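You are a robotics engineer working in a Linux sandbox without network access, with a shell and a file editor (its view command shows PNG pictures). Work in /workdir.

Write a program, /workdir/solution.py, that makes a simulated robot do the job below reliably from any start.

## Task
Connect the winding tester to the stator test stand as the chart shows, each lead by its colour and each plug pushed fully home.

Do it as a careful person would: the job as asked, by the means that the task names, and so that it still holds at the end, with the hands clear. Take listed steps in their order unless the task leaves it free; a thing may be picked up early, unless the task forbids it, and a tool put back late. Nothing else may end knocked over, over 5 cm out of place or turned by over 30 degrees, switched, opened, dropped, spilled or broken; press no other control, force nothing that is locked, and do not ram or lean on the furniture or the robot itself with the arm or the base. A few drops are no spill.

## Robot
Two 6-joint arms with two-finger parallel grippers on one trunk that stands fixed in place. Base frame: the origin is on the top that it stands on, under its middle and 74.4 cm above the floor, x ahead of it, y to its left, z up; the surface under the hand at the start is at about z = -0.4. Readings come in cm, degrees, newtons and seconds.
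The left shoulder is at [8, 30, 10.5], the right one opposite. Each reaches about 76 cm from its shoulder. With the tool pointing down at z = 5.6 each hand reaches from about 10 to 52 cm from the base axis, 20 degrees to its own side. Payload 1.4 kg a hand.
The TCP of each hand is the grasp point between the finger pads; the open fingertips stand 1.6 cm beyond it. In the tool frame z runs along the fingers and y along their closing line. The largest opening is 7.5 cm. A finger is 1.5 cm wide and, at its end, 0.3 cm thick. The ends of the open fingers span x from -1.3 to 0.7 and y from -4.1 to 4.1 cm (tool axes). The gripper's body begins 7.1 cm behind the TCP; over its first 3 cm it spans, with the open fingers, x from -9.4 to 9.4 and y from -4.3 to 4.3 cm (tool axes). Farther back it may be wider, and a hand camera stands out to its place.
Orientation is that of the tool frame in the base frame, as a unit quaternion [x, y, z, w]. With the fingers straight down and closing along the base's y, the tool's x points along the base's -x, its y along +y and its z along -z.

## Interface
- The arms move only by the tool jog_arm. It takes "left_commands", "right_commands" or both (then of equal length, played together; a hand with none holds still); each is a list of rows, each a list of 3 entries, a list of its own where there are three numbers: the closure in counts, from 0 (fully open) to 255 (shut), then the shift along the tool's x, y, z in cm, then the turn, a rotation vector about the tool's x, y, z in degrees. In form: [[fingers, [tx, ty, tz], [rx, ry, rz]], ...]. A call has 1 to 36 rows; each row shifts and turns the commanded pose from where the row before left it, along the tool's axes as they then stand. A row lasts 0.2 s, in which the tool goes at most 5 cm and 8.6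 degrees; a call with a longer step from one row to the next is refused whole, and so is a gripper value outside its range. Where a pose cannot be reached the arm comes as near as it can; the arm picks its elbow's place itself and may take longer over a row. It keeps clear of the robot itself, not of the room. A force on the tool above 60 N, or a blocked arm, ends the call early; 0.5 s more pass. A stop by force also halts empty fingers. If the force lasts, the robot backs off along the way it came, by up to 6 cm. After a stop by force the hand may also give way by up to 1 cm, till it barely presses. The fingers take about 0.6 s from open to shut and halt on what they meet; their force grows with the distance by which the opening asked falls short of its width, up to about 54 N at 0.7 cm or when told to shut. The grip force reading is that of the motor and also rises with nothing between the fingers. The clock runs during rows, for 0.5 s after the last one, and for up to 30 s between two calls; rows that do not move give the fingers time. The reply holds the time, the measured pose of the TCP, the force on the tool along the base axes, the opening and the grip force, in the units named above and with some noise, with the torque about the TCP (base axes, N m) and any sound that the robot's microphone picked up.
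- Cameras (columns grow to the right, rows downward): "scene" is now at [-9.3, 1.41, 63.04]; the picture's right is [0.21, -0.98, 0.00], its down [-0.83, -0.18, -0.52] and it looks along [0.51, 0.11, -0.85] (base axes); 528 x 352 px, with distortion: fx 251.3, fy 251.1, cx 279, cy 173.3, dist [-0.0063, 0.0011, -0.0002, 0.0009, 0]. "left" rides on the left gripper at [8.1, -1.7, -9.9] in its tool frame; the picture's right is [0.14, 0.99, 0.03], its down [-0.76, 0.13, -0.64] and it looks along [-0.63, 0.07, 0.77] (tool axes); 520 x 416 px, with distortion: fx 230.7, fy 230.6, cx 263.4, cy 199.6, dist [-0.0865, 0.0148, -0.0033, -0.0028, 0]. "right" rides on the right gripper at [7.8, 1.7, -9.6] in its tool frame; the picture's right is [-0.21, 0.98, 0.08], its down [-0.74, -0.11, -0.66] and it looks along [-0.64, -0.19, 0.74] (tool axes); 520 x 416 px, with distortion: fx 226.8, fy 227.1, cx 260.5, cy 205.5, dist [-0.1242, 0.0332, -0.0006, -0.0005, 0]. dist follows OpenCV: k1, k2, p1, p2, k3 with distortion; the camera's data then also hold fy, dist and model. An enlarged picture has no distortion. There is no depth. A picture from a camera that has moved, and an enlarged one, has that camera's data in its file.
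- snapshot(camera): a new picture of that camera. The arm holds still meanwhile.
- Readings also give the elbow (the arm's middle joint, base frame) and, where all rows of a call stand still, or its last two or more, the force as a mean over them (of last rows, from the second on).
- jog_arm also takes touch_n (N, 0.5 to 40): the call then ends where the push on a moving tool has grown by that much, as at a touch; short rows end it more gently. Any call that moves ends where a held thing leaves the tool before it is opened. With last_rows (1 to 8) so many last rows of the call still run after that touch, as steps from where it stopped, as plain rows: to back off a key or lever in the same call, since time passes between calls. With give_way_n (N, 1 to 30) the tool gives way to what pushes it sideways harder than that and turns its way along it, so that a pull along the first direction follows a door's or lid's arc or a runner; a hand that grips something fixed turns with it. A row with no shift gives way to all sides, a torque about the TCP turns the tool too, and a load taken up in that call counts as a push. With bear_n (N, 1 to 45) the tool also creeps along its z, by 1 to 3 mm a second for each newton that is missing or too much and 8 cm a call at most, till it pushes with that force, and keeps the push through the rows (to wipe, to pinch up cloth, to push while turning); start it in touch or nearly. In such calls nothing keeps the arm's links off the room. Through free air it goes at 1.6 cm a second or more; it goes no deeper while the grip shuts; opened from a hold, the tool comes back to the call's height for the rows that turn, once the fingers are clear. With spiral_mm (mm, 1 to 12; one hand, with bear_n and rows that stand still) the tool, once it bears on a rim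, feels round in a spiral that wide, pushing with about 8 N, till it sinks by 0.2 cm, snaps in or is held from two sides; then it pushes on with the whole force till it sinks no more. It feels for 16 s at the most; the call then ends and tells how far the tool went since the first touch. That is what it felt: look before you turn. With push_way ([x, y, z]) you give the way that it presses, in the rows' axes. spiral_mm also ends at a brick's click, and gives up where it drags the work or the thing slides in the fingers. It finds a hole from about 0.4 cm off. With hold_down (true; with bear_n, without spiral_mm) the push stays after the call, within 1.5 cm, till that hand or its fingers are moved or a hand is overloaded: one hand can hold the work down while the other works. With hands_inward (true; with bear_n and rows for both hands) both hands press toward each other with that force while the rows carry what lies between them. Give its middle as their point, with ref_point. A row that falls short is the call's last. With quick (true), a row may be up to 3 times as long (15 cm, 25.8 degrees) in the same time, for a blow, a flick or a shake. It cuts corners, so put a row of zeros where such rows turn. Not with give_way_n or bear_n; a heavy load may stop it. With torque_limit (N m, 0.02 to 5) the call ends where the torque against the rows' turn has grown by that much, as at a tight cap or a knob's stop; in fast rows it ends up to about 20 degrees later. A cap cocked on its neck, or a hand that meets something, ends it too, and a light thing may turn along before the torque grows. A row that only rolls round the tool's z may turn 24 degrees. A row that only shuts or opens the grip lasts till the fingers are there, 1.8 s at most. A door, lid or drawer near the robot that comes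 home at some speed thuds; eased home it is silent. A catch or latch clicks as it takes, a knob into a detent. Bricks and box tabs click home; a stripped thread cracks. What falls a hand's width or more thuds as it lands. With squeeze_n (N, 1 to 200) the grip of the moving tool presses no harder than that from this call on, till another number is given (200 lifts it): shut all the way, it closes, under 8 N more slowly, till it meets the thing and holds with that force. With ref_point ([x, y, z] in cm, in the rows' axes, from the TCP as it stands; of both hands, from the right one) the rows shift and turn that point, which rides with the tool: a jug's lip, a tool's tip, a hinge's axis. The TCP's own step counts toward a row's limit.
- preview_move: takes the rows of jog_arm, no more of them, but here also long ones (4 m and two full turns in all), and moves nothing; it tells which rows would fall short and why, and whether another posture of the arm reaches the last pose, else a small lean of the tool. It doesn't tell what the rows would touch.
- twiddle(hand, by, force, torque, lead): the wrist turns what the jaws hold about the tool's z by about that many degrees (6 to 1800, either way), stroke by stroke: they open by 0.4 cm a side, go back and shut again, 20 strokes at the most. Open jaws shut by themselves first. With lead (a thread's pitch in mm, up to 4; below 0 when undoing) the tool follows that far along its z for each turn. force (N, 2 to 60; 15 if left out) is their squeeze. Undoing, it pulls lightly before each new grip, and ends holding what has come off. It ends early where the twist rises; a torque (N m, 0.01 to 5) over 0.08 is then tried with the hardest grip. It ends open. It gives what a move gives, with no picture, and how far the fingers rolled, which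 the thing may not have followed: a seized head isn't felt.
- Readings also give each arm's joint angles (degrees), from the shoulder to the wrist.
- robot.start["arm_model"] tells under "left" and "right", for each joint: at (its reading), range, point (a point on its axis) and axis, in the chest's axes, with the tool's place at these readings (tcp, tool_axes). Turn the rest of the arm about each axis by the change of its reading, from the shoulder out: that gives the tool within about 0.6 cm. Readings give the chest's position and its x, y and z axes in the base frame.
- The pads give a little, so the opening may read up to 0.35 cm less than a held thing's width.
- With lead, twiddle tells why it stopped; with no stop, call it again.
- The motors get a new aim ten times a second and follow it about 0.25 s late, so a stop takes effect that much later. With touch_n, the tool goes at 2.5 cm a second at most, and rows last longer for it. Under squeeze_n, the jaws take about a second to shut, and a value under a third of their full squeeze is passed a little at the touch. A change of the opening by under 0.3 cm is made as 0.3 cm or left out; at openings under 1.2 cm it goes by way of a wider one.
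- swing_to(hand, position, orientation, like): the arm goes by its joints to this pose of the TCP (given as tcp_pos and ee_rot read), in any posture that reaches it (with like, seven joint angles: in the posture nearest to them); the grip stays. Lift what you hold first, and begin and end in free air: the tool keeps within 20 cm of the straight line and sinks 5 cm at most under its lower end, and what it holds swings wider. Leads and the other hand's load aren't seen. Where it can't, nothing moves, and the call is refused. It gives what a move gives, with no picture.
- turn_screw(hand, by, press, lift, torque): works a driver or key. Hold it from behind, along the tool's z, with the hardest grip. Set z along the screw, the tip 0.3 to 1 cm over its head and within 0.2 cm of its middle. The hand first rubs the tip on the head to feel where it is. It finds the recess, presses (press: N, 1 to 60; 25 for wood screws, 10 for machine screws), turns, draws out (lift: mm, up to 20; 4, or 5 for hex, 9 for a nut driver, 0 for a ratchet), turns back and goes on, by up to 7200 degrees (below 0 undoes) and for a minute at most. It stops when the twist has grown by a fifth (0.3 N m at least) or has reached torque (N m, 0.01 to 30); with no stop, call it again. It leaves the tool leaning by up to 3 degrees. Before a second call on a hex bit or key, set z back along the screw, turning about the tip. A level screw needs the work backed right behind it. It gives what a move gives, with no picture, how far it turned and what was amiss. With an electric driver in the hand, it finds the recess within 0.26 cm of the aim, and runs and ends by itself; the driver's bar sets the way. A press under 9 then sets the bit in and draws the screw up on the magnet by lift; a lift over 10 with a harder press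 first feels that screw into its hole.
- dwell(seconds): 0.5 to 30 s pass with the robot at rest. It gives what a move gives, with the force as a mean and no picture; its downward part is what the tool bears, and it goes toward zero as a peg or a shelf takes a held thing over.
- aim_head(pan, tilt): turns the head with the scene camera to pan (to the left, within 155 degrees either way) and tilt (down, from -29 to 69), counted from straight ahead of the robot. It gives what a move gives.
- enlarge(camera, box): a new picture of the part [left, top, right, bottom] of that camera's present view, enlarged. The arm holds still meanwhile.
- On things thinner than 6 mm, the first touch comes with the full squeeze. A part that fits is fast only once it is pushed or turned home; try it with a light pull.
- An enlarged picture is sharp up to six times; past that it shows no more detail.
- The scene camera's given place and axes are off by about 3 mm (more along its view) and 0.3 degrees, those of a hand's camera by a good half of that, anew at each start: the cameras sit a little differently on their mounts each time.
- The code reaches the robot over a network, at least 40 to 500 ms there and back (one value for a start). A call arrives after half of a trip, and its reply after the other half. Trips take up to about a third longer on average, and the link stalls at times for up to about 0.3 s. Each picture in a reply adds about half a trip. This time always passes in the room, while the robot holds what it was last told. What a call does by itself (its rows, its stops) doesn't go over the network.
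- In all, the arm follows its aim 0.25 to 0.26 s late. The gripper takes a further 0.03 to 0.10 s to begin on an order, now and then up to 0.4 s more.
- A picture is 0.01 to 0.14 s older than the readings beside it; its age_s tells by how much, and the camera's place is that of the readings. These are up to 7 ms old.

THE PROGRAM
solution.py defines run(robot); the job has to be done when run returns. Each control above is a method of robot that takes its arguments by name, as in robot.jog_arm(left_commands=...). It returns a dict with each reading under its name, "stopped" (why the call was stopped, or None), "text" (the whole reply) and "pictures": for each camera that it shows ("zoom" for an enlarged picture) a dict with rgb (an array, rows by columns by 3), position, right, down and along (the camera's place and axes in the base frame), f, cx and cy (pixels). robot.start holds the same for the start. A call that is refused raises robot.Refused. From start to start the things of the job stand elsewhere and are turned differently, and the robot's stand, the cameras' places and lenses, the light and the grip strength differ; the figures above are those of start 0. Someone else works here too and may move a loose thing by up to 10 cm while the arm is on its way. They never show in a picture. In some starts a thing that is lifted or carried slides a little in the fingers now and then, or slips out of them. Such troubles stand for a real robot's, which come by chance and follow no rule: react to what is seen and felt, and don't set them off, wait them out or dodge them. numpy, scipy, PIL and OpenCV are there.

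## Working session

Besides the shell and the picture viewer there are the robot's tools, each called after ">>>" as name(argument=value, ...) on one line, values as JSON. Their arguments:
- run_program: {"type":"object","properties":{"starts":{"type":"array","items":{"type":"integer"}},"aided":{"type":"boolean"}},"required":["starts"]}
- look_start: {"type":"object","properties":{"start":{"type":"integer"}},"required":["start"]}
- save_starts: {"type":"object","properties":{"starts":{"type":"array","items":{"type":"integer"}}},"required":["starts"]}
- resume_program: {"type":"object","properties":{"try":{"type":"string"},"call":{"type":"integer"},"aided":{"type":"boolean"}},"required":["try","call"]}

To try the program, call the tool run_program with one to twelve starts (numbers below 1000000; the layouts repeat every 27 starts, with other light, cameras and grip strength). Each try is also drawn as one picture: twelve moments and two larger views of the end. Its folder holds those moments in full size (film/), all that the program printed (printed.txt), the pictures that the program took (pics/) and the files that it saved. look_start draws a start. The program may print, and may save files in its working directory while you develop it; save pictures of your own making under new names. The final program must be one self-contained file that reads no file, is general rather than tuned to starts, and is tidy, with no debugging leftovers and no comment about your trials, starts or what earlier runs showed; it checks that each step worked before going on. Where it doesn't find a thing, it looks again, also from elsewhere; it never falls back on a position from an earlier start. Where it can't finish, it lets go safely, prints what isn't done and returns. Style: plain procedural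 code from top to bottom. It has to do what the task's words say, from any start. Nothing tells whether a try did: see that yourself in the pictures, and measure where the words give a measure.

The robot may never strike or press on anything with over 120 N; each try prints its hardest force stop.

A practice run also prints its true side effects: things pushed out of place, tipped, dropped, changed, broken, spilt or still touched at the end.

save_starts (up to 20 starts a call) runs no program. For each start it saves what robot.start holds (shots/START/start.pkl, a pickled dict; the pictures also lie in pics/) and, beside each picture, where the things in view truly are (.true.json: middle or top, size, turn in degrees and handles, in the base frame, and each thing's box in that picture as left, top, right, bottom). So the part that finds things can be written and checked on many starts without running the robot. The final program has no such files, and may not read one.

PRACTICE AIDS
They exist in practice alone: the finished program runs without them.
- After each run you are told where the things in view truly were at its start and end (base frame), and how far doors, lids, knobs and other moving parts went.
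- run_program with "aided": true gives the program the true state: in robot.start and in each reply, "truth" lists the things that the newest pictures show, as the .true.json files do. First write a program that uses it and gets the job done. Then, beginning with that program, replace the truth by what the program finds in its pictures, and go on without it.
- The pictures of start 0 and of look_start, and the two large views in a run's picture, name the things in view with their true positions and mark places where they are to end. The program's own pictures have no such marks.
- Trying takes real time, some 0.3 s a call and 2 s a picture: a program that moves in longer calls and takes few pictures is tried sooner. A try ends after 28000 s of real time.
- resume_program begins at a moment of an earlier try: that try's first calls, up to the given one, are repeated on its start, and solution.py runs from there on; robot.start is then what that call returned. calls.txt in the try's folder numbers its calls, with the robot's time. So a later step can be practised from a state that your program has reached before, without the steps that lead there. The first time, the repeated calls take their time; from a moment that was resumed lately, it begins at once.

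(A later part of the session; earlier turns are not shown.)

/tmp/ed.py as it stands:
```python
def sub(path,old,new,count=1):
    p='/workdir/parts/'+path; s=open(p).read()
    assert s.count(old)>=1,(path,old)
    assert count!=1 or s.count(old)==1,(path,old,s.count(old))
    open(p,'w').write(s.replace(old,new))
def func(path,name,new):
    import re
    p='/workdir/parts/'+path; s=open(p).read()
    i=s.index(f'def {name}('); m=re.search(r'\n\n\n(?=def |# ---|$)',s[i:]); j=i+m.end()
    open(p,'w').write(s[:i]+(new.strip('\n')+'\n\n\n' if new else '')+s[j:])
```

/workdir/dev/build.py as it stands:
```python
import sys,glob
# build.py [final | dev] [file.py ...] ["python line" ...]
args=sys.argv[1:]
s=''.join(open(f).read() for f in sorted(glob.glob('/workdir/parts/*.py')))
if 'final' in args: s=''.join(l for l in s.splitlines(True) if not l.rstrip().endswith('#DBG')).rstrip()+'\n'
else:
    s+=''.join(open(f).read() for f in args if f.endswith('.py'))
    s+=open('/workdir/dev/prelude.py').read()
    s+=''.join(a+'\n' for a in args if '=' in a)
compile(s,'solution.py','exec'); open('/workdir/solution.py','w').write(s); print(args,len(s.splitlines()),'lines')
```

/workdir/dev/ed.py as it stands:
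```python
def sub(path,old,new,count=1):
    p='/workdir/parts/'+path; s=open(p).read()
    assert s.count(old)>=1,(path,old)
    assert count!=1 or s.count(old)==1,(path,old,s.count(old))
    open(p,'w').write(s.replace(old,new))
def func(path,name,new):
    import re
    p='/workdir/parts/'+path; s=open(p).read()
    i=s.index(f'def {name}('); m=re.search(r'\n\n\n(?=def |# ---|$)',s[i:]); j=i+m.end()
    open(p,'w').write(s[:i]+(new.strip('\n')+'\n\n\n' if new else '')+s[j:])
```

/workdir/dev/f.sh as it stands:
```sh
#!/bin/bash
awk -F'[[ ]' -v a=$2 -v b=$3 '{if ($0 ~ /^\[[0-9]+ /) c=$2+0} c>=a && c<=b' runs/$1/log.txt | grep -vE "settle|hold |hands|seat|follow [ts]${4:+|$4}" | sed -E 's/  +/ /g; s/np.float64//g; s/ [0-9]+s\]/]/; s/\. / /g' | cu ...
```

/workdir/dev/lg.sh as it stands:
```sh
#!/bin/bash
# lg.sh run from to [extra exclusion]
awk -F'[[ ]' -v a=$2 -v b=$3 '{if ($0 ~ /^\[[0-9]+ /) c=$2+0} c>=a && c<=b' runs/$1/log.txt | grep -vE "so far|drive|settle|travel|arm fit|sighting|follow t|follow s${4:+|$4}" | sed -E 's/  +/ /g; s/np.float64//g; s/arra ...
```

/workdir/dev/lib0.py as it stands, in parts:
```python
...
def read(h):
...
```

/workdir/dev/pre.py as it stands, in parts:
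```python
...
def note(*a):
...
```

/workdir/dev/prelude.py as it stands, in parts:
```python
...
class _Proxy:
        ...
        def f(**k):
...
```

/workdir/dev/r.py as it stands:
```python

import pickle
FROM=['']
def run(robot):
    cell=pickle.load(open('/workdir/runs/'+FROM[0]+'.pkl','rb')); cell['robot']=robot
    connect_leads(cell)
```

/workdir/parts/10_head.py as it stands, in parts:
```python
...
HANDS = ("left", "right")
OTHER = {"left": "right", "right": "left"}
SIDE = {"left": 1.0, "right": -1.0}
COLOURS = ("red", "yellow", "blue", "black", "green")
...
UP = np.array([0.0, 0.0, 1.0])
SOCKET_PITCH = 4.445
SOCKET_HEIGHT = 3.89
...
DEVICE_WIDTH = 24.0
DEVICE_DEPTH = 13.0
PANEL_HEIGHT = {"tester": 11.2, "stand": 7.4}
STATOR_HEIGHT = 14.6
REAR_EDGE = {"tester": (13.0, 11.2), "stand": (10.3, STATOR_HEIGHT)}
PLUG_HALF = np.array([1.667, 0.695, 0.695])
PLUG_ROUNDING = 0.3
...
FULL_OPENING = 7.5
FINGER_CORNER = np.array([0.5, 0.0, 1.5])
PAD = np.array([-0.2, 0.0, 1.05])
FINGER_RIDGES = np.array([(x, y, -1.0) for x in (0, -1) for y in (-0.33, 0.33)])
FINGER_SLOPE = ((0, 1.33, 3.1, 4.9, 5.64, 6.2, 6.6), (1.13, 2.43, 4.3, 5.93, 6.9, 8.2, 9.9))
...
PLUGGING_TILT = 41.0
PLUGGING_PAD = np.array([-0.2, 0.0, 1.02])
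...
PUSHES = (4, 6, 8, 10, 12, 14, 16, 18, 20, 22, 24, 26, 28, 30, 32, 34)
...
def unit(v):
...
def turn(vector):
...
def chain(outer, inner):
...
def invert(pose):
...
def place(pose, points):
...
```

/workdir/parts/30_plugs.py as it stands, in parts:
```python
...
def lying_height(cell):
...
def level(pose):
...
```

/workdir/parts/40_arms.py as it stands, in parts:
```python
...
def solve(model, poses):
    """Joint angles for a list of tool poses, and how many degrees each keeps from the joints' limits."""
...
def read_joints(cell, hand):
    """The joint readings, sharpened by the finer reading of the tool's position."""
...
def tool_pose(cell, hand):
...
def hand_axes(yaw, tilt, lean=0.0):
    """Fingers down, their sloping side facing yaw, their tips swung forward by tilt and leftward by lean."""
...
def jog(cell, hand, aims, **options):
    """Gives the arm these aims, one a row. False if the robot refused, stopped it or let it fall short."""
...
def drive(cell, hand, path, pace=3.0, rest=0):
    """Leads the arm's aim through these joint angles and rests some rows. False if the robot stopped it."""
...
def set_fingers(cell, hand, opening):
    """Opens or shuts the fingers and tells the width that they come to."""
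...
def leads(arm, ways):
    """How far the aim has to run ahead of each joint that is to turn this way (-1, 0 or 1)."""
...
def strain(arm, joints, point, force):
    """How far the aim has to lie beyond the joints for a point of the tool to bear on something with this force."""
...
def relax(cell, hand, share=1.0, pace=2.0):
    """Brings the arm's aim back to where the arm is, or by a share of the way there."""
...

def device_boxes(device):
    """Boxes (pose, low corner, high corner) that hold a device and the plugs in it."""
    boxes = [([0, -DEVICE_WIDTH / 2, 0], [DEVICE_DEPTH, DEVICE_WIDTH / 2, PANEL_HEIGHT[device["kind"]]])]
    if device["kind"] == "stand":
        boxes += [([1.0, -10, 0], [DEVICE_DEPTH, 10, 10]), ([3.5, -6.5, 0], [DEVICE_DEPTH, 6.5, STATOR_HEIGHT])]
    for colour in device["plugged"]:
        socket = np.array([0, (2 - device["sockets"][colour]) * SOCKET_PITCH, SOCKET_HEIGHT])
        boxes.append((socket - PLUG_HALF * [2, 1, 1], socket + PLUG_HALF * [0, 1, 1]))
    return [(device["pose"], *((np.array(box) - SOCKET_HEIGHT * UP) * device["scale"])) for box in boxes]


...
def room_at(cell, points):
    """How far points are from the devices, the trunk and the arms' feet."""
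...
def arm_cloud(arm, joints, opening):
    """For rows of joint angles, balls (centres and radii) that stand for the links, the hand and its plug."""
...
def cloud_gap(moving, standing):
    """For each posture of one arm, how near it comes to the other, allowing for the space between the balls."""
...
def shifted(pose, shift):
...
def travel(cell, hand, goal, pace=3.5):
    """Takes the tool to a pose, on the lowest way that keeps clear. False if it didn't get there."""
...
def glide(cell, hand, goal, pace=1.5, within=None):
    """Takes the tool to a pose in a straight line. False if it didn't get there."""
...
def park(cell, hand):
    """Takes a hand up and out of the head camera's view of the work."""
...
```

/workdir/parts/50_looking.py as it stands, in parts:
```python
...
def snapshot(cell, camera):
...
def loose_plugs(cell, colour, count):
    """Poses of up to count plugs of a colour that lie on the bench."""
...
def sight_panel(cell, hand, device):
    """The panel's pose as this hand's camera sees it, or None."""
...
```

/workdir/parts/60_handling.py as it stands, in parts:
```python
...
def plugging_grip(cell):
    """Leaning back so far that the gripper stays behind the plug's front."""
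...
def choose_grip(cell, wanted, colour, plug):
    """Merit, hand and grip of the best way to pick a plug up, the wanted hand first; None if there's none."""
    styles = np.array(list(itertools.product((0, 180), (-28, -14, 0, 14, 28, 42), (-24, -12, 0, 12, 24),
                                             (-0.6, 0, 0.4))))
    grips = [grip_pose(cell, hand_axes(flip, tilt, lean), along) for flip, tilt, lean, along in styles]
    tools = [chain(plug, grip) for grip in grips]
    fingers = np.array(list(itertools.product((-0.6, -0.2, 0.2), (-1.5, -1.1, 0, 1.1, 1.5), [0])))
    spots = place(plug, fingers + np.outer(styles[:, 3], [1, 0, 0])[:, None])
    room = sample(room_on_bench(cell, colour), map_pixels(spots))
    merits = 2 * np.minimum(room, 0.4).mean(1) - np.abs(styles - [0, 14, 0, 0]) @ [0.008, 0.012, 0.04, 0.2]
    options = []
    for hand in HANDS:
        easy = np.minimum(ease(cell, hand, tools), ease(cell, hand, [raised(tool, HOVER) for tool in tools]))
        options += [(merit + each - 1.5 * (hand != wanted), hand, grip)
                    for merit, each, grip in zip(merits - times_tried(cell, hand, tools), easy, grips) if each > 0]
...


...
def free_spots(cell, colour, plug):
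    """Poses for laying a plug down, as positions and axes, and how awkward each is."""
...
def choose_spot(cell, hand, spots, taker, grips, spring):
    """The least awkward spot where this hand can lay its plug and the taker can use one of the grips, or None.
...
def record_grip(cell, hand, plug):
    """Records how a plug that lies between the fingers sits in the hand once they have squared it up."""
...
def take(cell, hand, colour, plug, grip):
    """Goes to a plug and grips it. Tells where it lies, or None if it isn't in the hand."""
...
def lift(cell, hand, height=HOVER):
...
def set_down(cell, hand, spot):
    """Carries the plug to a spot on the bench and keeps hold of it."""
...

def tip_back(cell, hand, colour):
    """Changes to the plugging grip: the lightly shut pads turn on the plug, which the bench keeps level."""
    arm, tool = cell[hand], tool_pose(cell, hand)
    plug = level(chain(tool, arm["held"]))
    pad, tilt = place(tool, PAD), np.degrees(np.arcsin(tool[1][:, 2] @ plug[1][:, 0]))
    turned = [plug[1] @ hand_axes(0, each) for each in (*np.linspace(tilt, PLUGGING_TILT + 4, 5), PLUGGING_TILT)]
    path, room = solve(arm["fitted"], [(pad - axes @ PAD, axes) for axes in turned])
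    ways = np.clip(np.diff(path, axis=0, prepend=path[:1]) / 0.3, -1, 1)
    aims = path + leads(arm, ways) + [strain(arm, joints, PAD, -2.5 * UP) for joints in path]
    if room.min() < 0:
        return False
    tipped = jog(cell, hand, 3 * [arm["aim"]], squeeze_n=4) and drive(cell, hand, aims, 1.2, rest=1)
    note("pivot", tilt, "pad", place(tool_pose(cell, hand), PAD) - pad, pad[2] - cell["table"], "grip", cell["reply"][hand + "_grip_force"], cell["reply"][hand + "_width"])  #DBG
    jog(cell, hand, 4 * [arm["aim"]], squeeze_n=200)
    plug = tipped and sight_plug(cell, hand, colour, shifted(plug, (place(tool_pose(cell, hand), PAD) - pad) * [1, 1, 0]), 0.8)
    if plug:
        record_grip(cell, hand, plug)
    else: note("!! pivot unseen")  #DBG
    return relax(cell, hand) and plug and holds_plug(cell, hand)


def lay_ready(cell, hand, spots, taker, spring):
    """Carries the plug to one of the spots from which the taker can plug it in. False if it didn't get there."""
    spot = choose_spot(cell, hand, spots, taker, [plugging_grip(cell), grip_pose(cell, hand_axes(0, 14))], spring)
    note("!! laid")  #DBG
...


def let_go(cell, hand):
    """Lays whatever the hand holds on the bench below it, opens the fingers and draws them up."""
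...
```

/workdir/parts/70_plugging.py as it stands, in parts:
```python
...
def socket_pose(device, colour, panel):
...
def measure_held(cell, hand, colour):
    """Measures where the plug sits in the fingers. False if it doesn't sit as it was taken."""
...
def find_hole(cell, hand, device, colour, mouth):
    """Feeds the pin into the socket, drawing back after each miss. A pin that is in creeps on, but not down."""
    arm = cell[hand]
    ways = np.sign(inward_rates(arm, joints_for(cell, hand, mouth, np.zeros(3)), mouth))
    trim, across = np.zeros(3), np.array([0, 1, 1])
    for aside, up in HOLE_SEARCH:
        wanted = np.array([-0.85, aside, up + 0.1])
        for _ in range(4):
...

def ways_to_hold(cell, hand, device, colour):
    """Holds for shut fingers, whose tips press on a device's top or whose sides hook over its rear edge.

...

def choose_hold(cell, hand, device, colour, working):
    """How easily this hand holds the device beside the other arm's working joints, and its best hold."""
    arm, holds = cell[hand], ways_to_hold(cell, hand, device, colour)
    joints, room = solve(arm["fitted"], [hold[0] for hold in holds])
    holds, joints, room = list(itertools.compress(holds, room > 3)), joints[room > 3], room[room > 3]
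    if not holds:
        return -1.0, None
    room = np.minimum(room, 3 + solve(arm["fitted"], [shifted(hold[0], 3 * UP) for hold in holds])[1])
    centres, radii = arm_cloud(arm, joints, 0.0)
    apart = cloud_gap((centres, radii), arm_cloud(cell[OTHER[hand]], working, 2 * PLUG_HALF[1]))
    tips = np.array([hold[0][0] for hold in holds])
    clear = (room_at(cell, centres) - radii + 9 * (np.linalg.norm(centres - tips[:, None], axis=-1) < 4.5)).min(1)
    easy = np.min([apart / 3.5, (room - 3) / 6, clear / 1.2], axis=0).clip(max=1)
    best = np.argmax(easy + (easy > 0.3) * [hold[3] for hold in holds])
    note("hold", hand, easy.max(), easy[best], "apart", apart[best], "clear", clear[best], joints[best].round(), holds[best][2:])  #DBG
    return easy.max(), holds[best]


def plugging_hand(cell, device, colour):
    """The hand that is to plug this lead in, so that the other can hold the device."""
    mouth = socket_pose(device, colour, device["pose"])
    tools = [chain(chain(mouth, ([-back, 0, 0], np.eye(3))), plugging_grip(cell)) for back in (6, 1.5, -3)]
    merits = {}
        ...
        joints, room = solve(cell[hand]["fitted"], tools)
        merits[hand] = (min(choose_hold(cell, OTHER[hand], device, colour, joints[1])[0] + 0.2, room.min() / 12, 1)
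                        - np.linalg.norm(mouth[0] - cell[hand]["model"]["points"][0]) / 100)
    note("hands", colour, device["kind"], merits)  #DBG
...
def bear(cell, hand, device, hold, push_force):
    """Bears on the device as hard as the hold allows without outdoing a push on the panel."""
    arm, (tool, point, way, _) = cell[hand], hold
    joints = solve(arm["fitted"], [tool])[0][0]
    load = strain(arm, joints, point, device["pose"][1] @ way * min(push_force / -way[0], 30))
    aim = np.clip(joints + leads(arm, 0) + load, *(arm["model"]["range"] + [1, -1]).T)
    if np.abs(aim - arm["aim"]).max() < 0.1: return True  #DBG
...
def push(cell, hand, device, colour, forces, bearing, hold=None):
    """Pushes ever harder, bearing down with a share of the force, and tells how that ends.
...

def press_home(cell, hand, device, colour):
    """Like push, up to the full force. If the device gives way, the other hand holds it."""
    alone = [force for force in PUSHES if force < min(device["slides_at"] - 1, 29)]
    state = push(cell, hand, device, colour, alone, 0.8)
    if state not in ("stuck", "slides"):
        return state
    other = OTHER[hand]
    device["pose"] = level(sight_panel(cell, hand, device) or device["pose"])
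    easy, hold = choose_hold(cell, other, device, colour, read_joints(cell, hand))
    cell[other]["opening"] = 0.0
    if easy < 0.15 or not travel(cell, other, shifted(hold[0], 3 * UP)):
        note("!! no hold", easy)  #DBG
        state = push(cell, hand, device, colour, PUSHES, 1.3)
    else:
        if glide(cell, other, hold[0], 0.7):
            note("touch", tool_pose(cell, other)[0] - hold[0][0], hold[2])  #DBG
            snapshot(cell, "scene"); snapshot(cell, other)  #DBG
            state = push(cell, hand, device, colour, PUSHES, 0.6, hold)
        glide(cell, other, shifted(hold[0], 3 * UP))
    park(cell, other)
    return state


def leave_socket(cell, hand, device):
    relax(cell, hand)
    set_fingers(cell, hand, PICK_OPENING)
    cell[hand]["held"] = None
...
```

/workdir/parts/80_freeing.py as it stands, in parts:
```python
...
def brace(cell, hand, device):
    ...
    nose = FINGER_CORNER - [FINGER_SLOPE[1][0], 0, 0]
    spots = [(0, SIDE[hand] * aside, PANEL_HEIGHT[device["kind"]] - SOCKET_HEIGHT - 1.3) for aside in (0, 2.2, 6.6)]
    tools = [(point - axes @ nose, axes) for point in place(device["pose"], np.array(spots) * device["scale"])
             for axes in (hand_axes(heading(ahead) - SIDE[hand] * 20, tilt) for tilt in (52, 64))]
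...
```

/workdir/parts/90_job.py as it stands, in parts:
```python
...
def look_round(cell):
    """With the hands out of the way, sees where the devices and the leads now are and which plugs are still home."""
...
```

```bash
cd /workdir && cat > /tmp/e3.py <<'E'
exec(open('/workdir/dev/ed.py').read())
sub('10_head.py','STATOR_HEIGHT = 14.6\nREAR_EDGE = {"tester": (13.0, 11.2), "stand": (10.3, STATOR_HEIGHT)}\n','STATOR_MIDDLE = np.array([7.95, 0.0, 8.1])\nSTATOR_RADIUS = 6.5\n')
sub('40_arms.py','''    boxes = [([0, -DEVICE_WIDTH / 2, 0], [DEVICE_DEPTH, DEVICE_WIDTH / 2, PANEL_HEIGHT[device["kind"]]])]
    if device["kind"] == "stand":
        boxes += [([1.0, -10, 0], [DEVICE_DEPTH, 10, 10]), ([3.5, -6.5, 0], [DEVICE_DEPTH, 6.5, STATOR_HEIGHT])]
''','''    boxes = [([front, -width / 2, 0], [rear, width / 2, top]) for front, rear, width, top in BLOCKS[device["kind"]]]
''')
sub('10_head.py','PLUG_HALF =','''# The blocks that make up a device: front, rear, width and height. The stand has a panel, a foot, wires and the stator.
BLOCKS = {"tester": [(0, DEVICE_DEPTH, DEVICE_WIDTH, PANEL_HEIGHT["tester"])],
          "stand": [(0, 2.3, DEVICE_WIDTH, PANEL_HEIGHT["stand"]), (0, DEVICE_DEPTH, DEVICE_WIDTH, 1.5),
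                    (1.0, 3.5, 19.0, 10.0), (3.5, DEVICE_DEPTH, 2 * STATOR_RADIUS, STATOR_MIDDLE[2] + STATOR_RADIUS)]}
PLUG_HALF =''')
sub('40_arms.py','def device_boxes(','''def on_device(device, points):
    """Where points lie that are given in nominal sizes, from the middle of the panel's lower edge."""
    return place(device["pose"], (np.asarray(points) - SOCKET_HEIGHT * UP) * device["scale"])


def device_boxes(''')
sub('80_freeing.py',' - SOCKET_HEIGHT - 1.3) for aside',' - 1.3) for aside')
sub('80_freeing.py','place(device["pose"], np.array(spots) * device["scale"])','on_device(device, spots)')
func('70_plugging.py','ways_to_hold','''
def pinches(hand, stand):
    """Holds on the rim of the stator's core, from the hand's side."""
    for around, tilt, askew in itertools.product(range(-10, 61, 10), range(50, 101, 5), (0, 5, 10)):
        axes = stand["pose"][1] @ hand_axes(SIDE[hand] * (askew - 90), tilt)
        rim = on_device(stand, STATOR_MIDDLE + turn([-SIDE[hand] * around, 0, 0]) @ UP * (STATOR_RADIUS - 1))
        yield {"tool": (rim - axes @ FINGER_CORNER, axes), "opening": FULL_OPENING, "point": FINGER_CORNER,
               "way": unit([-1, 0, -0.6]), "merit": 2 - askew / 40 - abs(around - tilt + 90) / 150}


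def hooks(hand, tester, asides):
    """Holds with the side of the shut fingers over the rear edge of the tester's top."""
    for yaw, tilt, spin in itertools.product(range(0, 121, 10), range(20, 81, 6), range(-75, 76, 25)):
        axes = hand_axes(-SIDE[hand] * yaw, tilt) @ turn([0, 0, spin])
        ways = FINGER_RIDGES @ axes.T @ tester["pose"][1]
        slopes = np.degrees(np.arctan2(ways[:, 2], -ways[:, 0]))
        ridge, way = FINGER_RIDGES[slopes.argmin()], turn([0, slopes.min(), 0]) @ -UP
        point = FINGER_CORNER + ridge * [FINGER_SLOPE[1][0], 1, 0] + 2.0 * unit(ridge)
        for aside in asides if slopes.min() > 25 and ways[:, 2].min() > 0.3 else ():
            edge = on_device(tester, [DEVICE_DEPTH, aside, PANEL_HEIGHT["tester"]])
            yield {"tool": (edge - axes @ point, axes), "opening": 0.0, "point": point,
                   "way": way, "merit": way @ [-1.2, 0, -0.8] * (1 - abs(aside - asides[0]) / DEVICE_WIDTH)}


def presses(hand, tops):
    """Holds with the tips of the shut fingers on these points."""
    for top, yaw, tilt, spin in itertools.product(tops, range(0, 111, 10), range(20, 81, 6), range(-60, 61, 30)):
        axes = hand_axes(-SIDE[hand] * yaw, tilt) @ turn([0, 0, spin])
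        if (FINGER_RIDGES @ axes[2]).min() > 0.1:
            yield {"tool": (top - axes @ FINGER_CORNER, axes), "opening": 0.0, "point": FINGER_CORNER,
                   "way": unit([-0.1, 0, -1]), "merit": -0.4 * axes[2, 2]}


def ways_to_hold(hand, device, colour):
    if device["kind"] == "stand":
        return [*pinches(hand, device), *presses(hand, on_device(device, [STATOR_MIDDLE + STATOR_RADIUS * UP]))]
    asides = (2 - device["sockets"][colour]) * SOCKET_PITCH, 0, 6 * SIDE[hand]
    tops = list(itertools.product((7, 10), asides[:2], [PANEL_HEIGHT["tester"]]))
    return [*hooks(hand, device, asides), *presses(hand, on_device(device, tops))]
''')
func('70_plugging.py','choose_hold','''
def choose_hold(cell, hand, device, colour, working):
    """Merit and hold for this hand on the device, beside the other arm's working joints. Without a hold, 0 and None."""
    arm, holds = cell[hand], ways_to_hold(hand, device, colour)
    joints, room = solve(arm["fitted"], [hold["tool"] for hold in holds])
    room = np.minimum(room, 3 + solve(arm["fitted"], [shifted(hold["tool"], 3.5 * UP) for hold in holds])[1])
    beside = arm_cloud(cell[OTHER[hand]], working, 2 * PLUG_HALF[1])
    best = 0.0, None
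    for index in sorted(np.flatnonzero(room > 4), key=lambda index: -holds[index]["merit"]):
        hold = holds[index]
        if hold["merit"] + 1 < best[0]:
            break
        centres, radii = arm_cloud(arm, joints[index], hold["opening"])
        fingers = place(invert(hold["tool"]), centres)[..., 2] > -5.3
        easy = min((room[index] - 3) / 6, (cloud_gap((centres, radii), beside)[0] + 0.5) / 3,
                   (room_at(cell, centres) - radii)[~fingers].min() / 1.8, 1)
        if easy > 0.25 and easy + hold["merit"] > best[0]:
            best = easy + hold["merit"], hold
            hold["dbg"] = f"r{room[index]:.0f}a{cloud_gap((centres, radii), beside)[0]:.1f}c{(room_at(cell, centres) - radii)[~fingers].min():.1f}", joints[index].round()  #DBG
    note("hold", hand, best[0], best[1] and (best[1]["dbg"], best[1]["way"]))  #DBG
    return best
''')
sub('70_plugging.py','''(min(choose_hold(cell, OTHER[hand], device, colour, joints[1])[0] + 0.2, room.min() / 12, 1)
                        - np''','''(min(room.min() / 12, 1) + choose_hold(cell, OTHER[hand], device, colour, joints[1])[0] / 5
                        - np''')
sub('70_plugging.py','''    arm, (tool, point, way, _) = cell[hand], hold
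    joints = solve(arm["fitted"], [tool])[0][0]
    load = strain(arm, joints, point, device["pose"][1] @ way * min(push_force / -way[0], 30))
''','''    arm = cell[hand]
    joints = solve(arm["fitted"], [hold["tool"]])[0][0]
    load = strain(arm, joints, hold["point"], device["pose"][1] @ hold["way"] * min(push_force / -hold["way"][0], 30))
    tool, point = hold["tool"], hold["point"]  #DBG
''')
func('70_plugging.py','press_home','''
def press_home(cell, hand, device, colour):
    """Like push, up to the full force. If the device gives way, the other hand holds it."""
    alone = [force for force in PUSHES if force < min(device["slides_at"] - 1, 29)]
    state = push(cell, hand, device, colour, alone, 0.8)
    if state not in ("stuck", "slides"):
        return state
    other = OTHER[hand]
    device["pose"] = level(sight_panel(cell, hand, device) or device["pose"])
    _, hold = choose_hold(cell, other, device, colour, read_joints(cell, hand))
    if hold:
        cell[other]["opening"] = hold["opening"]
    if not hold or not travel(cell, other, shifted(hold["tool"], 3.5 * UP)):
        note("!! no hold")  #DBG
        return push(cell, hand, device, colour, PUSHES, 1.3)
    if glide(cell, other, hold["tool"], 0.7):
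        note("touch", tool_pose(cell, other)[0] - hold["tool"][0], hold["way"])  #DBG
        snapshot(cell, other)  #DBG
        if set_fingers(cell, other, 0.0) >= hold["opening"] / 2:
            snapshot(cell, "scene"); snapshot(cell, other); note("shut", cell["reply"][other + "_width"])  #DBG
            state = push(cell, hand, device, colour, PUSHES, 0.6, hold)
        set_fingers(cell, other, hold["opening"])
    glide(cell, other, shifted(hold["tool"], 3.5 * UP))
    park(cell, other)
    return state
'''.replace('>= hold["opening"] / 2','> hold["opening"] - 4'))
s=open('/workdir/parts/60_handling.py').read()
s=s.replace('PLUGGING_TILT + 4, 5)','PLUGGING_TILT + 7, 5)').replace('-2.5 * UP) for joints','-5 * UP) for joints').replace('squeeze_n=4','squeeze_n=2')
i=s.index('    plug = tipped and sight_plug'); j=s.index('\n\ndef lay_ready')
s=s[:i]+'''    record_grip(cell, hand, (plug[0] * [1, 1, 0] + (place(tool_pose(cell, hand), PAD) - pad) * [1, 1, 0] + lying_height(cell) * UP, plug[1]))
    return relax(cell, hand) and tipped and measure_held(cell, hand, colour)
'''+s[j:]
open('/workdir/parts/60_handling.py','w').write(s)
E
python3 /tmp/e3.py; cat > /tmp/t8.py <<'E'
exec(open('/workdir/dev/pre.py').read())
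for r in ['025_start1','025_start2','025_start3','025_start4','025_start5','025_start7','023_start0','023_start6','023_start11']:
    C=sorted(glob.glob(f'runs/{r}/cell_*.pkl'),key=lambda f:int(f.split('_')[-1][:-4])); cell=pickle.load(open(C[0],'rb')); o=[]; VERB[0]=False
    for dev in (cell['devices']['stand'],cell['devices']['tester']):
        for colour in sorted(COLOURS,key=dev['sockets'].get)[::1 if dev['kind']=='stand' else 2]:
            t=time.time(); hand=plugging_hand(cell,dev,colour); t=time.time()-t
            mouth = socket_pose(dev, colour, dev["pose"]); j=solve(cell[hand]['fitted'],[chain(chain(mouth, ([-2.0, 0, 0], np.eye(3))), plugging_grip(cell))])[0][0]
            e,h=choose_hold(cell,OTHER[hand],dev,colour,j)
            o.append(f"{dev['kind'][0]}{dev['sockets'][colour]}{hand[0]} "+(f"{'P' if h['opening'] else round(np.degrees(np.arcsin(-h['way'][0])))} {h['dbg'][0]}" if h else '-'))
    print(r[9:],'|'.join(o),f'{t:.1f}s',flush=True)
E
python3 /tmp/t8.py
```

```text
1 s0l 6 r18a2.8c5.3|s1r 6 r6a2.4c1.0|s2r 6 r14a2.5c2.0|s3r P r37a0.7c0.9|s4r P r23a2.1c1.0|t0l 51 r14a11.5c1.9|t2l 51 r14a6.2c1.9|t4l 40 r32a2.1c1.8 2.5s
2 s0l P r19a2.7c1.9|s1l P r13a2.5c3.8|s2r P r18a0.9c1.0|s3r P r19a2.1c2.1|s4r P r21a3.7c1.7|t0l 40 r10a12.3c2.4|t2l 40 r10a6.9c2.4|t4l 48 r19a5.1c2.2 2.2s
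3 s0r -|s1r -|s2r 6 r22a1.9c1.3|s3r P r32a1.1c0.6|s4r P r32a3.4c0.6|t0l 35 r11a2.6c1.9|t2l 37 r10a2.3c1.9|t4l 48 r14a3.9c2.4 1.6s
4 s0r 6 r17a0.5c0.6|s1r 6 r16a0.8c1.5|s2r P r27a0.3c0.5|s3r P r35a2.0c1.6|s4r P r31a4.3c1.4|t0l 29 r12a2.1c1.3|t2l 38 r16a5.9c2.0|t4r 45 r11a2.5c1.8 1.7s
5 s0l P r19a2.5c1.8|s1l P r13a2.9c3.7|s2r P r18a1.2c1.2|s3r P r20a2.4c2.4|s4r P r22a2.5c1.8|t0l 38 r11a13.1c2.4|t2l 38 r11a7.4c2.4|t4l 47 r15a2.8c3.1 1.6s
7 s0l P r10a3.3c1.8|s1l P r9a2.4c4.1|s2r P r12a0.7c0.7|s3r P r14a2.0c2.0|s4r P r15a3.5c1.9|t0l 47 r18a11.7c1.8|t2l 47 r18a6.2c1.8|t4l 47 r18a3.4c1.8 1.6s
0 s0l P r11a2.3c1.8|s1l P r9a2.4c3.4|s2r P r22a1.1c1.4|s3r P r23a2.9c2.1|s4r P r25a4.8c2.2|t0l 56 r40a13.0c2.9|t2l 56 r40a7.3c2.9|t4l 54 r49a3.5c3.1 1.6s
6 s0r 6 r38a1.2c0.9|s1r 6 r38a0.8c0.9|s2r 6 r32a2.2c2.1|s3r P r38a1.2c1.2|s4r P r27a2.2c1.3|t0l 34 r17a3.4c1.9|t2r 37 r39a2.5c1.9|t4r 37 r25a2.5c1.9 1.6s
11 s0l P r9a1.6c1.7|s1r 6 r28a2.6c2.3|s2r P r28a0.6c1.0|s3r P r40a2.1c1.9|s4r P r48a2.7c1.9|t0l 34 r38a10.7c2.8|t2l 34 r38a5.6c2.8|t4l 48 r20a5.1c2.3 1.7s
```

```bash
cd /workdir && python3 dev/build.py dev/r.py 'MAXR[0]=2' 'FROM[0]="025_start2/cell_141"'
```

```text
['dev/r.py', 'MAXR[0]=2', 'FROM[0]="025_start2/cell_141"'] 2040 lines
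```

>>> resume_program(try="025_start2", call=141)

```text
start 2: the program ran to its end; ended at 479 s after 160 calls; force stops 0; side effects: none; picture: runs/027_start2/film.png
truly, at the start (base frame, cm): red test lead middle [31.4, 12.7, 0.3]; red plug middle [29.0, 37.0, 0.6], turned -92.0 degrees; red plug middle [27.9, -11.6, 0.5], turned -19.0 degrees; yellow test lead middle [23.1, -2.8, 0.1]; yellow plug middle [20.5, 22.5, 0.5], turned -49.0 degrees; yellow plug middle [19.8, -28.6, 0.5], turned 129.0 degrees; blue test lead middle [40.1, -7.3, 0.1]; blue plug middle [45.5, 17.1, 0.5], turned -72.0 degrees; blue plug middle [35.1, -32.7, 0.5], turned 64.0 degrees; black test lead middle [24.8, 13.8, 0.2]; black plug middle [37.0, 36.8, 0.5], turned -158.0 degrees; black plug middle [12.6, -9.2, 0.5], turned -15.0 degrees; green test lead middle [38.3, -1.0, 0.2]; green plug middle [39.0, 23.4, 0.5], turned -36.0 degrees; green plug middle [27.2, -20.2, 0.5], turned 65.0 degrees; stator test stand middle [47.5, -15.2, 6.7], turned -97.0 degrees
truly, at the end (base frame, cm): red test lead middle [31.5, 12.7, 0.3]; red plug middle [29.0, 37.0, 0.6], turned -92.0 degrees; red plug middle [27.8, -11.6, 0.5], turned 47.0 degrees; yellow test lead middle [23.1, -2.8, 0.1]; yellow plug middle [20.5, 22.5, 0.5], turned -49.0 degrees; yellow plug middle [19.8, -28.6, 0.5], turned 129.0 degrees; blue test lead middle [33.8, -3.9, 1.1]; blue plug middle [47.1, 15.1, 0.5], turned -67.0 degrees; blue plug middle [40.8, -18.6, 3.6], turned 32.0 degrees; black test lead middle [24.8, 13.8, 0.1]; black plug middle [37.0, 36.8, 0.5], turned -154.0 degrees; black plug middle [12.6, -9.2, 0.5], turned 20.0 degrees; green test lead middle [31.1,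 3.1, 0.2]; green plug middle [25.6, 27.6, 0.5], turned -90.0 degrees; green plug middle [27.9, -20.9, 0.5], turned -32.0 degrees; phase separator middle [32.4, 59.9, 4.3], turned -105.0 degrees
```

```bash
cd /workdir && python3 dev/sum.py 027; bash dev/lg.sh 027_start2 12 170 "candidate|seat|hands|line|sight|hold "
```

```text
## 2 [1/10 t:0.0,0.0,0 s:0.6,-0.1,2] | 12 blu>s rrfw SETB | 51 blu>s rrdi <92:slid 6 0.50> hold@6 s24 END 160 474s
[12 0s] == PLUG blue stand right right fwd
[22 248s] rel [-0.33 0.08 0.51] -0.16 [0.8, 0.2, 1.7]
[25 253s] spot [ 36. -34. 0.01] -90.00 0.38 1.00
[31 265s] pivot -0.03 pad [-0.05 0.64 -0.37] 1.36 grip 4.70 1.29
[32 267s] rel [-0.33 -0. 0.32] 39.52 [3.2, 4.8, 4.6]
[34 268s] held blue [ 0.58 -0. -0.15] 0.51 [-0.69 0. 0.13]
[34 268s] pitch -1.80 0.85 0.89
[38 275s] SETBACK blue
[47 279s] #### ROUND 2 {'tester': {}, 'stand': {}}
[49 279s] ready? [-0.02 0.92] 5.18
[49 279s] grip 0.98 left [[ 0. 42. -12. 0.]]
[50 279s] ready? [0.81 0.81] 11.41
[51 279s] == PLUG blue stand right right direct
[61 307s] rel [-0.81 0.15 0.58] 40.69 [-1.6, 0.3, 1.5]
[74 323s] held blue [-0.05 0.06 -0.02] 0.75 [-0.55 -0.06 0.24]
[74 323s] pitch 0.40 5.58 9.86
[85 339s] FED blue stand wanted [-0.85 0. 0.1 ] tip [ 0.23 -0.03 0.04] next 2.50 0.00
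[87 344s] FED blue stand wanted [-0.85 0. 0.1 ] tip [ 0.51 -0.01 0.01] next 4.00 4.00
[90 349s] PUSH blue stand 4 [ 0.54 -0.01 0. ] [-0. -0.02 0.05] [-0.5 0.4 0.4]
[92 353s] PUSH blue stand 6 [ 0.58 -0.02 0.01] [ 0.47 -0.18 1.14] [-0.2 -0.5 -1.3]
[92 353s] !! slid 6 0.50
[96 365s] touch [-0.24 -0.02 0.53] [-0.86 0. -0.51]
[100 368s] shut 4.33
[102 371s] bear 3 [ 1. 1. 1. 2. -3. 1.] [-0.57 -0.36 0.54] [-0.8, 0.2, 3.3]
[104 375s] PUSH blue stand 4 [ 0.6 -0.02 0.01] [ 0.08 -0.15 -0.2 ] [-0.6 0.3 0.4]
[105 378s] bear 5 [ 1. 1. 1. 4. -5. 1.] [-0.68 -0.42 0.52] [0.1, -0.6, 2.8]
[107 381s] PUSH blue stand 6 [ 0.62 -0.01 0.01] [ 0.01 -0.03 -0.05] [-0.6 0.2 0.5]
[108 384s] bear 7 [ 2. 2. 2. 5. -7. 2.] [-0.78 -0.48 0.52] [0.4, 1.2, 5.4]
[110 387s] PUSH blue stand 8 [ 1.08 -0.01 0.01] [ 0.01 -0.01 -0.07] [-0. -0.3 0.1]
[111 389s] bear 9 [ 2. 2. 2. 7. -9. 3.] [-0.85 -0.56 0.5 ] [-0.2, 2.0, 7.0]
[113 393s] PUSH blue stand 10 [ 1.13 -0.01 0.01] [ 0.03 -0.05 -0.17] [0. 0.4 0.4]
[114 396s] bear 11 [ 3. 3. 3. 8. -11. 3.] [-0.93 -0.63 0.44] [5.8, 0.5, 8.6]
[116 399s] PUSH blue stand 12 [ 1.16 -0.01 0. ] [ 0.02 -0.03 -0.04] [-0.6 0.5 0.5]
[117 401s] bear 13 [ 4. 3. 3. 10. -13. 4.] [-1. -0.7 0.47] [4.9, 0.5, 8.5]
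[119 405s] PUSH blue stand 14 [ 1.18 -0.01 -0. ] [ 0.06 0.03 -0.18] [-0.2 0.1 0.6]
[120 407s] bear 15 [ 4. 4. 4. 11. -15. 4.] [-1.09 -0.8 0.58] [10.4, -2.9, 10.7]
[122 411s] PUSH blue stand 16 [ 1.21 -0.01 -0.01] [ 0.04 -0.04 -0.18] [-0.3 0.4 0.5]
[123 413s] bear 17 [ 5. 4. 4. 13. -18. 5.] [-1. -0.83 0.54] [18.8, -6.0, 12.8]
[125 417s] PUSH blue stand 18 [ 1.24 -0.01 -0.01] [ 0.04 -0.04 0.19] [-0.2 0.3 0.1]
[126 419s] bear 19 [ 5. 5. 5. 15. -20. 5.] [-0.84 -0.89 0.71] [21.8, -8.1, 13.8]
[128 423s] PUSH blue stand 20 [ 1.28 -0.01 -0.02] [ 0.1 -0.05 0.37] [-0. 0.2 0. ]
[129 426s] bear 21 [ 5. 5. 5. 15. -20. 6.] [-0.78 -0.85 0.77] [19.2, -7.5, 13.6]
[131 430s] PUSH blue stand 22 [ 1.32 -0.01 -0.02] [ 0.04 -0.02 0.05] [0. 0.3 0.4]
[132 434s] SAYS heard: snap
[133 434s] PUSH blue stand 24 [ 1.73 -0.02 -0.01] [ 0.04 0.01 -0. ] [ 0.3 -0.5 0. ]
[133 434s] SNAP blue stand 24
[148 465s] PLUGGED blue stand True
[160 474s] #### ROUND 3 {'tester': {}, 'stand': {'blue': np.True_}}
[160 474s] END real 437.51 cpu 22.07
```

```bash
cd /workdir && OFF=1 python3 dev/fits.py 3 450 '027_start2:22,34,74'; python3 - <<'E'
import cv2,numpy as np,glob
f=sorted(glob.glob('/workdir/runs/027_start2/pics/*.png')); f=[x for x in f if ('scene' in x or 'left' in x) and '000_' not in x][:3]; print(f)
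a=cv2.imread('/workdir/view/m1.png'); b=[cv2.imread(x) for x in f]; b[1]=cv2.resize(b[1][60:200,210:420],(624,416),interpolation=cv2.INTER_CUBIC); b=np.hstack(b); b=cv2.resize(b,(a.shape[1],int(b.shape[0]*a.shape[1]/b.shape[1])))
cv2.imwrite('/workdir/view/m1.png',np.vstack([a,b]))
E
bash dev/f.sh 027_start2 22 36 | grep -E "drive|pivot"
```

```text
['/workdir/runs/027_start2/pics/277_left.png', '/workdir/runs/027_start2/pics/279_scene.png', '/workdir/runs/027_start2/pics/280_left.png']
[23] drive r 4 q [-12 8 121 49 89 88.] lead [-0.26 0.09 0.82 0.03 0.02 -0.01] tcp [35.48, -31.73, 2.12] F [2.0, -1.0, 1.9] w 1.23
[24] drive r 3 q [-12 6 117 55 89 88.] lead [-0.16 -0.84 -0.77 1.26 0.02 0 ] tcp [35.55, -31.72, 4.58] F [-1.1, 0.3, -3.2] w 1.22
[25] drive r 2 q [-12 4 113 61 89 88.] lead [-0.16 -0.75 -0.92 1.25 0.02 0.01] tcp [35.45, -31.7, 7.3] F [0.6, -0.2, -3.3] w 1.22
[26] drive r 2 q [-14 5 111 62 89 83.] lead [-0.44 0.78 -0.73 0.42 0.06 -1.49] tcp [35.46, -32.46, 7.51] F [-3.4, 1.6, -1.6] w 1.22
[27] drive r 1 q [-15 6 109 62 89 76.] lead [-0.66 1.01 -1.09 0.63 0.05 -1.26] tcp [35.42, -33.12, 7.61] F [-5.3, 2.3, -3.0] w 1.22
[28] drive r 4 q [-15 8 114 57 89 75.] lead [-0.47 0.83 0.91 -1.2 -0.09 -0.39] tcp [35.49, -33.07, 5.09] F [0.1, -0.4, 3.1] w 1.22
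[29] drive r 3 q [-15 10 117 50 89 75.] lead [-0.35 1.14 0.69 -1.01 -0.08 -0.76] tcp [35.65, -33.21, 2.39] F [-0.4, 1.2, 2.4] w 1.22
[30] drive r 3 q [-15 10 117 50 89 75.] lead [-0.36 1.01 0.67 -0.4 0.03 -0.66] tcp [35.87, -33.23, 2.33] F [0.2, 0.5, 1.3] w 1.29
[31] drive r 21 q [ 10 13 118 55 128 103.] lead [-1.07 0.01 1.63 -1.48 -1.49 -0.63] tcp [35.54, -31.69, 1.48] F [2.8, 3.7, 5.4] w 1.29
[31] pivot -0.03 pad [-0.05 0.64 -0.37] 1.36 grip 4.70 1.29
[32] drive r 4 q [ 10 13 118 55 128 103.] lead [-1.01 0.2 1.41 -1.29 -1.36 -0.53] tcp [35.5, -31.69, 1.47] F [3.2, 4.8, 4.6] w 1.23
[33] drive r 2 q [ 10 13 118 55 128 103.] lead [-0.33 0.11 0.06 -0.26 -0.1 -0.11] tcp [35.45, -31.62, 1.51] F [-0.9, -0.9, 0.8] w 1.23
[35] drive r 2 q [ 11 13 118 55 128 103.] lead [-0.2 0.11 0 -0 -0.01 0 ] tcp [35.45, -31.58, 1.51] F [-0.6, 0.1, 0.4] w 1.23
[36] drive r 2 q [ 11 13 118 56 128 103.] lead [-0.17 -0.69 -0.56 0.44 -0.02 0 ] tcp [35.35, -31.58, 1.78] F [-1.7, -1.6, -2.5] w 1.23
```

View /workdir/view/m1.png

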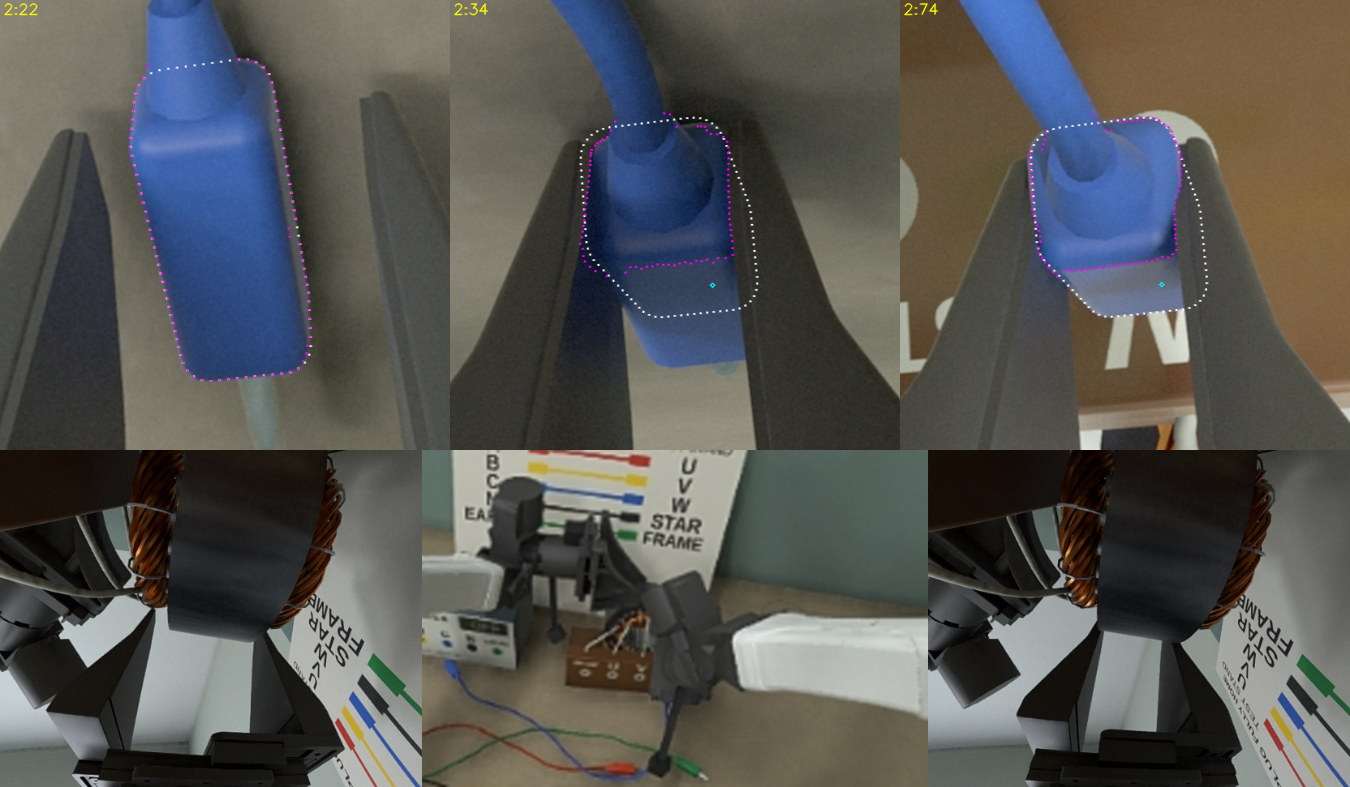

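```bash
cd /workdir && cat > /tmp/e4.py <<'E'
exec(open('/workdir/dev/ed.py').read())
func('60_handling.py','tip_back','''
def tip_back(cell, hand, colour):
    """Changes to the plugging grip: the lightly shut pads turn on the plug, which the bench keeps level."""
    arm, tool = cell[hand], tool_pose(cell, hand)
    plug = level(chain(tool, arm["held"]))
    tilt = np.degrees(np.arcsin(tool[1][:, 2] @ plug[1][:, 0]))
    pad = np.r_[place(tool, PAD)[:2], cell["table"] + PLUGGING_PAD[2]]
    turned = [plug[1] @ hand_axes(0, each) for each in (*np.linspace(tilt, PLUGGING_TILT + 9, 5), PLUGGING_TILT)]
    path, room = solve(arm["fitted"], [(pad - axes @ PAD, axes) for axes in turned])
    if room[-1] < 0:
        return False
    path = path[room >= 0]
    ways = np.clip(np.diff(path, axis=0, prepend=path[:1]) / 0.3, -1, 1)
    aims = path + leads(arm, ways) + [strain(arm, joints, PAD, plug[1] @ [1.5, 0, -6]) for joints in path]
    tipped = jog(cell, hand, 3 * [arm["aim"]], squeeze_n=1) and drive(cell, hand, aims, 1.2, rest=1)
    note("pivot", tilt, room.min(), "pad", (place(tool_pose(cell, hand), PAD) - pad) @ plug[1], "grip", cell["reply"][hand + "_grip_force"], cell["reply"][hand + "_width"])  #DBG
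    jog(cell, hand, 4 * [arm["aim"]], squeeze_n=200)
    along = place(invert(arm["held"]), PAD)[0]
    middle = np.r_[place(tool_pose(cell, hand), PAD)[:2], lying_height(cell)] - along * plug[1][:, 0]
    record_grip(cell, hand, (middle, plug[1]))
    return relax(cell, hand) and tipped and measure_held(cell, hand, colour)
''')
sub('60_handling.py','(-0.6, 0, 0.4))))','(-0.3, 0.3, 0.6))))')
sub('60_handling.py','[0, 14, 0, 0])','[0, 14, 0, 0.3])')
E
python3 /tmp/e4.py; cat > dev/p.py <<'E'

def connect_leads(cell):
    look_round(cell)
    for colour in ('blue','green','black','red','yellow'):
        for plug in loose_plugs(cell,colour,2):
            o=choose_grip(cell,HANDS[int(plug[0][1]<5)],colour,plug)
            if not o or o[2][1][1,1]<0: continue
            _,hand,grip=o; note('== PIV',colour,hand)
            plug=take(cell,hand,colour,plug,grip)
            if plug and lift(cell,hand):
                spot=choose_spot(cell,hand,free_spots(cell,colour,plug),hand,[plugging_grip(cell)],0)
                if spot and set_down(cell,hand,spot): note('!! ok',tip_back(cell,hand,colour))
            let_go(cell,hand); park(cell,hand)
        look_round(cell)
E
python3 dev/build.py dev/r.py dev/p.py 'FROM[0]="025_start7/cell_60"'
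```

```text
['dev/r.py', 'dev/p.py', 'FROM[0]="025_start7/cell_60"'] 2057 lines
```

>>> resume_program(try="025_start7", call=60)

```text
start 7: the program ran to its end; ended at 448 s after 326 calls; force stops 0; side effects: none; picture: runs/028_start7/film.png
truly, at the start (base frame, cm): red test lead middle [31.2, 9.1, -0.6]; red plug middle [36.8, 33.7, -0.2], turned 39.0 degrees; red plug middle [28.5, -16.5, -0.2], turned -124.0 degrees; yellow test lead middle [24.4, -0.9, -0.6]; yellow plug middle [25.4, 24.8, -0.2], turned 147.0 degrees; yellow plug middle [22.4, -26.5, -0.2], turned 179.0 degrees; blue test lead middle [39.6, 10.2, -0.6]; blue plug middle [44.5, 35.7, -0.2], turned 115.0 degrees; blue plug middle [36.4, -15.4, -0.2], turned -87.0 degrees; black test lead middle [18.2, 16.2, -0.6]; black plug middle [28.3, 37.9, -0.2], turned -67.0 degrees; black plug middle [16.5, -7.7, -0.2], turned -142.0 degrees; green test lead middle [35.8, -2.7, -0.5]; green plug middle [36.6, 22.8, -0.2], turned 111.0 degrees; green plug middle [35.0, -25.8, -0.2], turned -6.0 degrees; winding tester middle [51.8, 17.5, 4.3], turned -100.0 degrees
truly, at the end (base frame, cm): red test lead middle [31.0, -4.6, -0.5]; red plug middle [32.4, 21.4, -0.2], turned 133.0 degrees; red plug middle [30.0, -30.4, -0.2], turned -80.0 degrees; yellow test lead middle [22.1, -0.7, -0.6]; yellow plug middle [28.2, 23.9, -0.2], turned 64.0 degrees; yellow plug middle [21.6, -26.5, -0.2], turned 120.0 degrees; blue test lead middle [32.3, 0.6, -0.5]; blue plug middle [39.7, 25.5, -0.2], turned 149.0 degrees; blue plug middle [27.1, -24.4, -0.2], turned 54.0 degrees; black test lead middle [15.5, 9.1, -0.6]; black plug middle [26.4, 32.2, -0.2], turned -20.0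 degrees; black plug middle [17.8, -10.3, -0.2], turned -95.0 degrees; green test lead middle [33.1, -7.2, -0.5]; green plug middle [33.7, 18.1, -0.2], turned -165.0 degrees; green plug middle [33.7, -29.3, -0.2], turned -9.0 degrees; phase separator middle [29.4, 61.9, 3.6], turned -102.0 degrees
```

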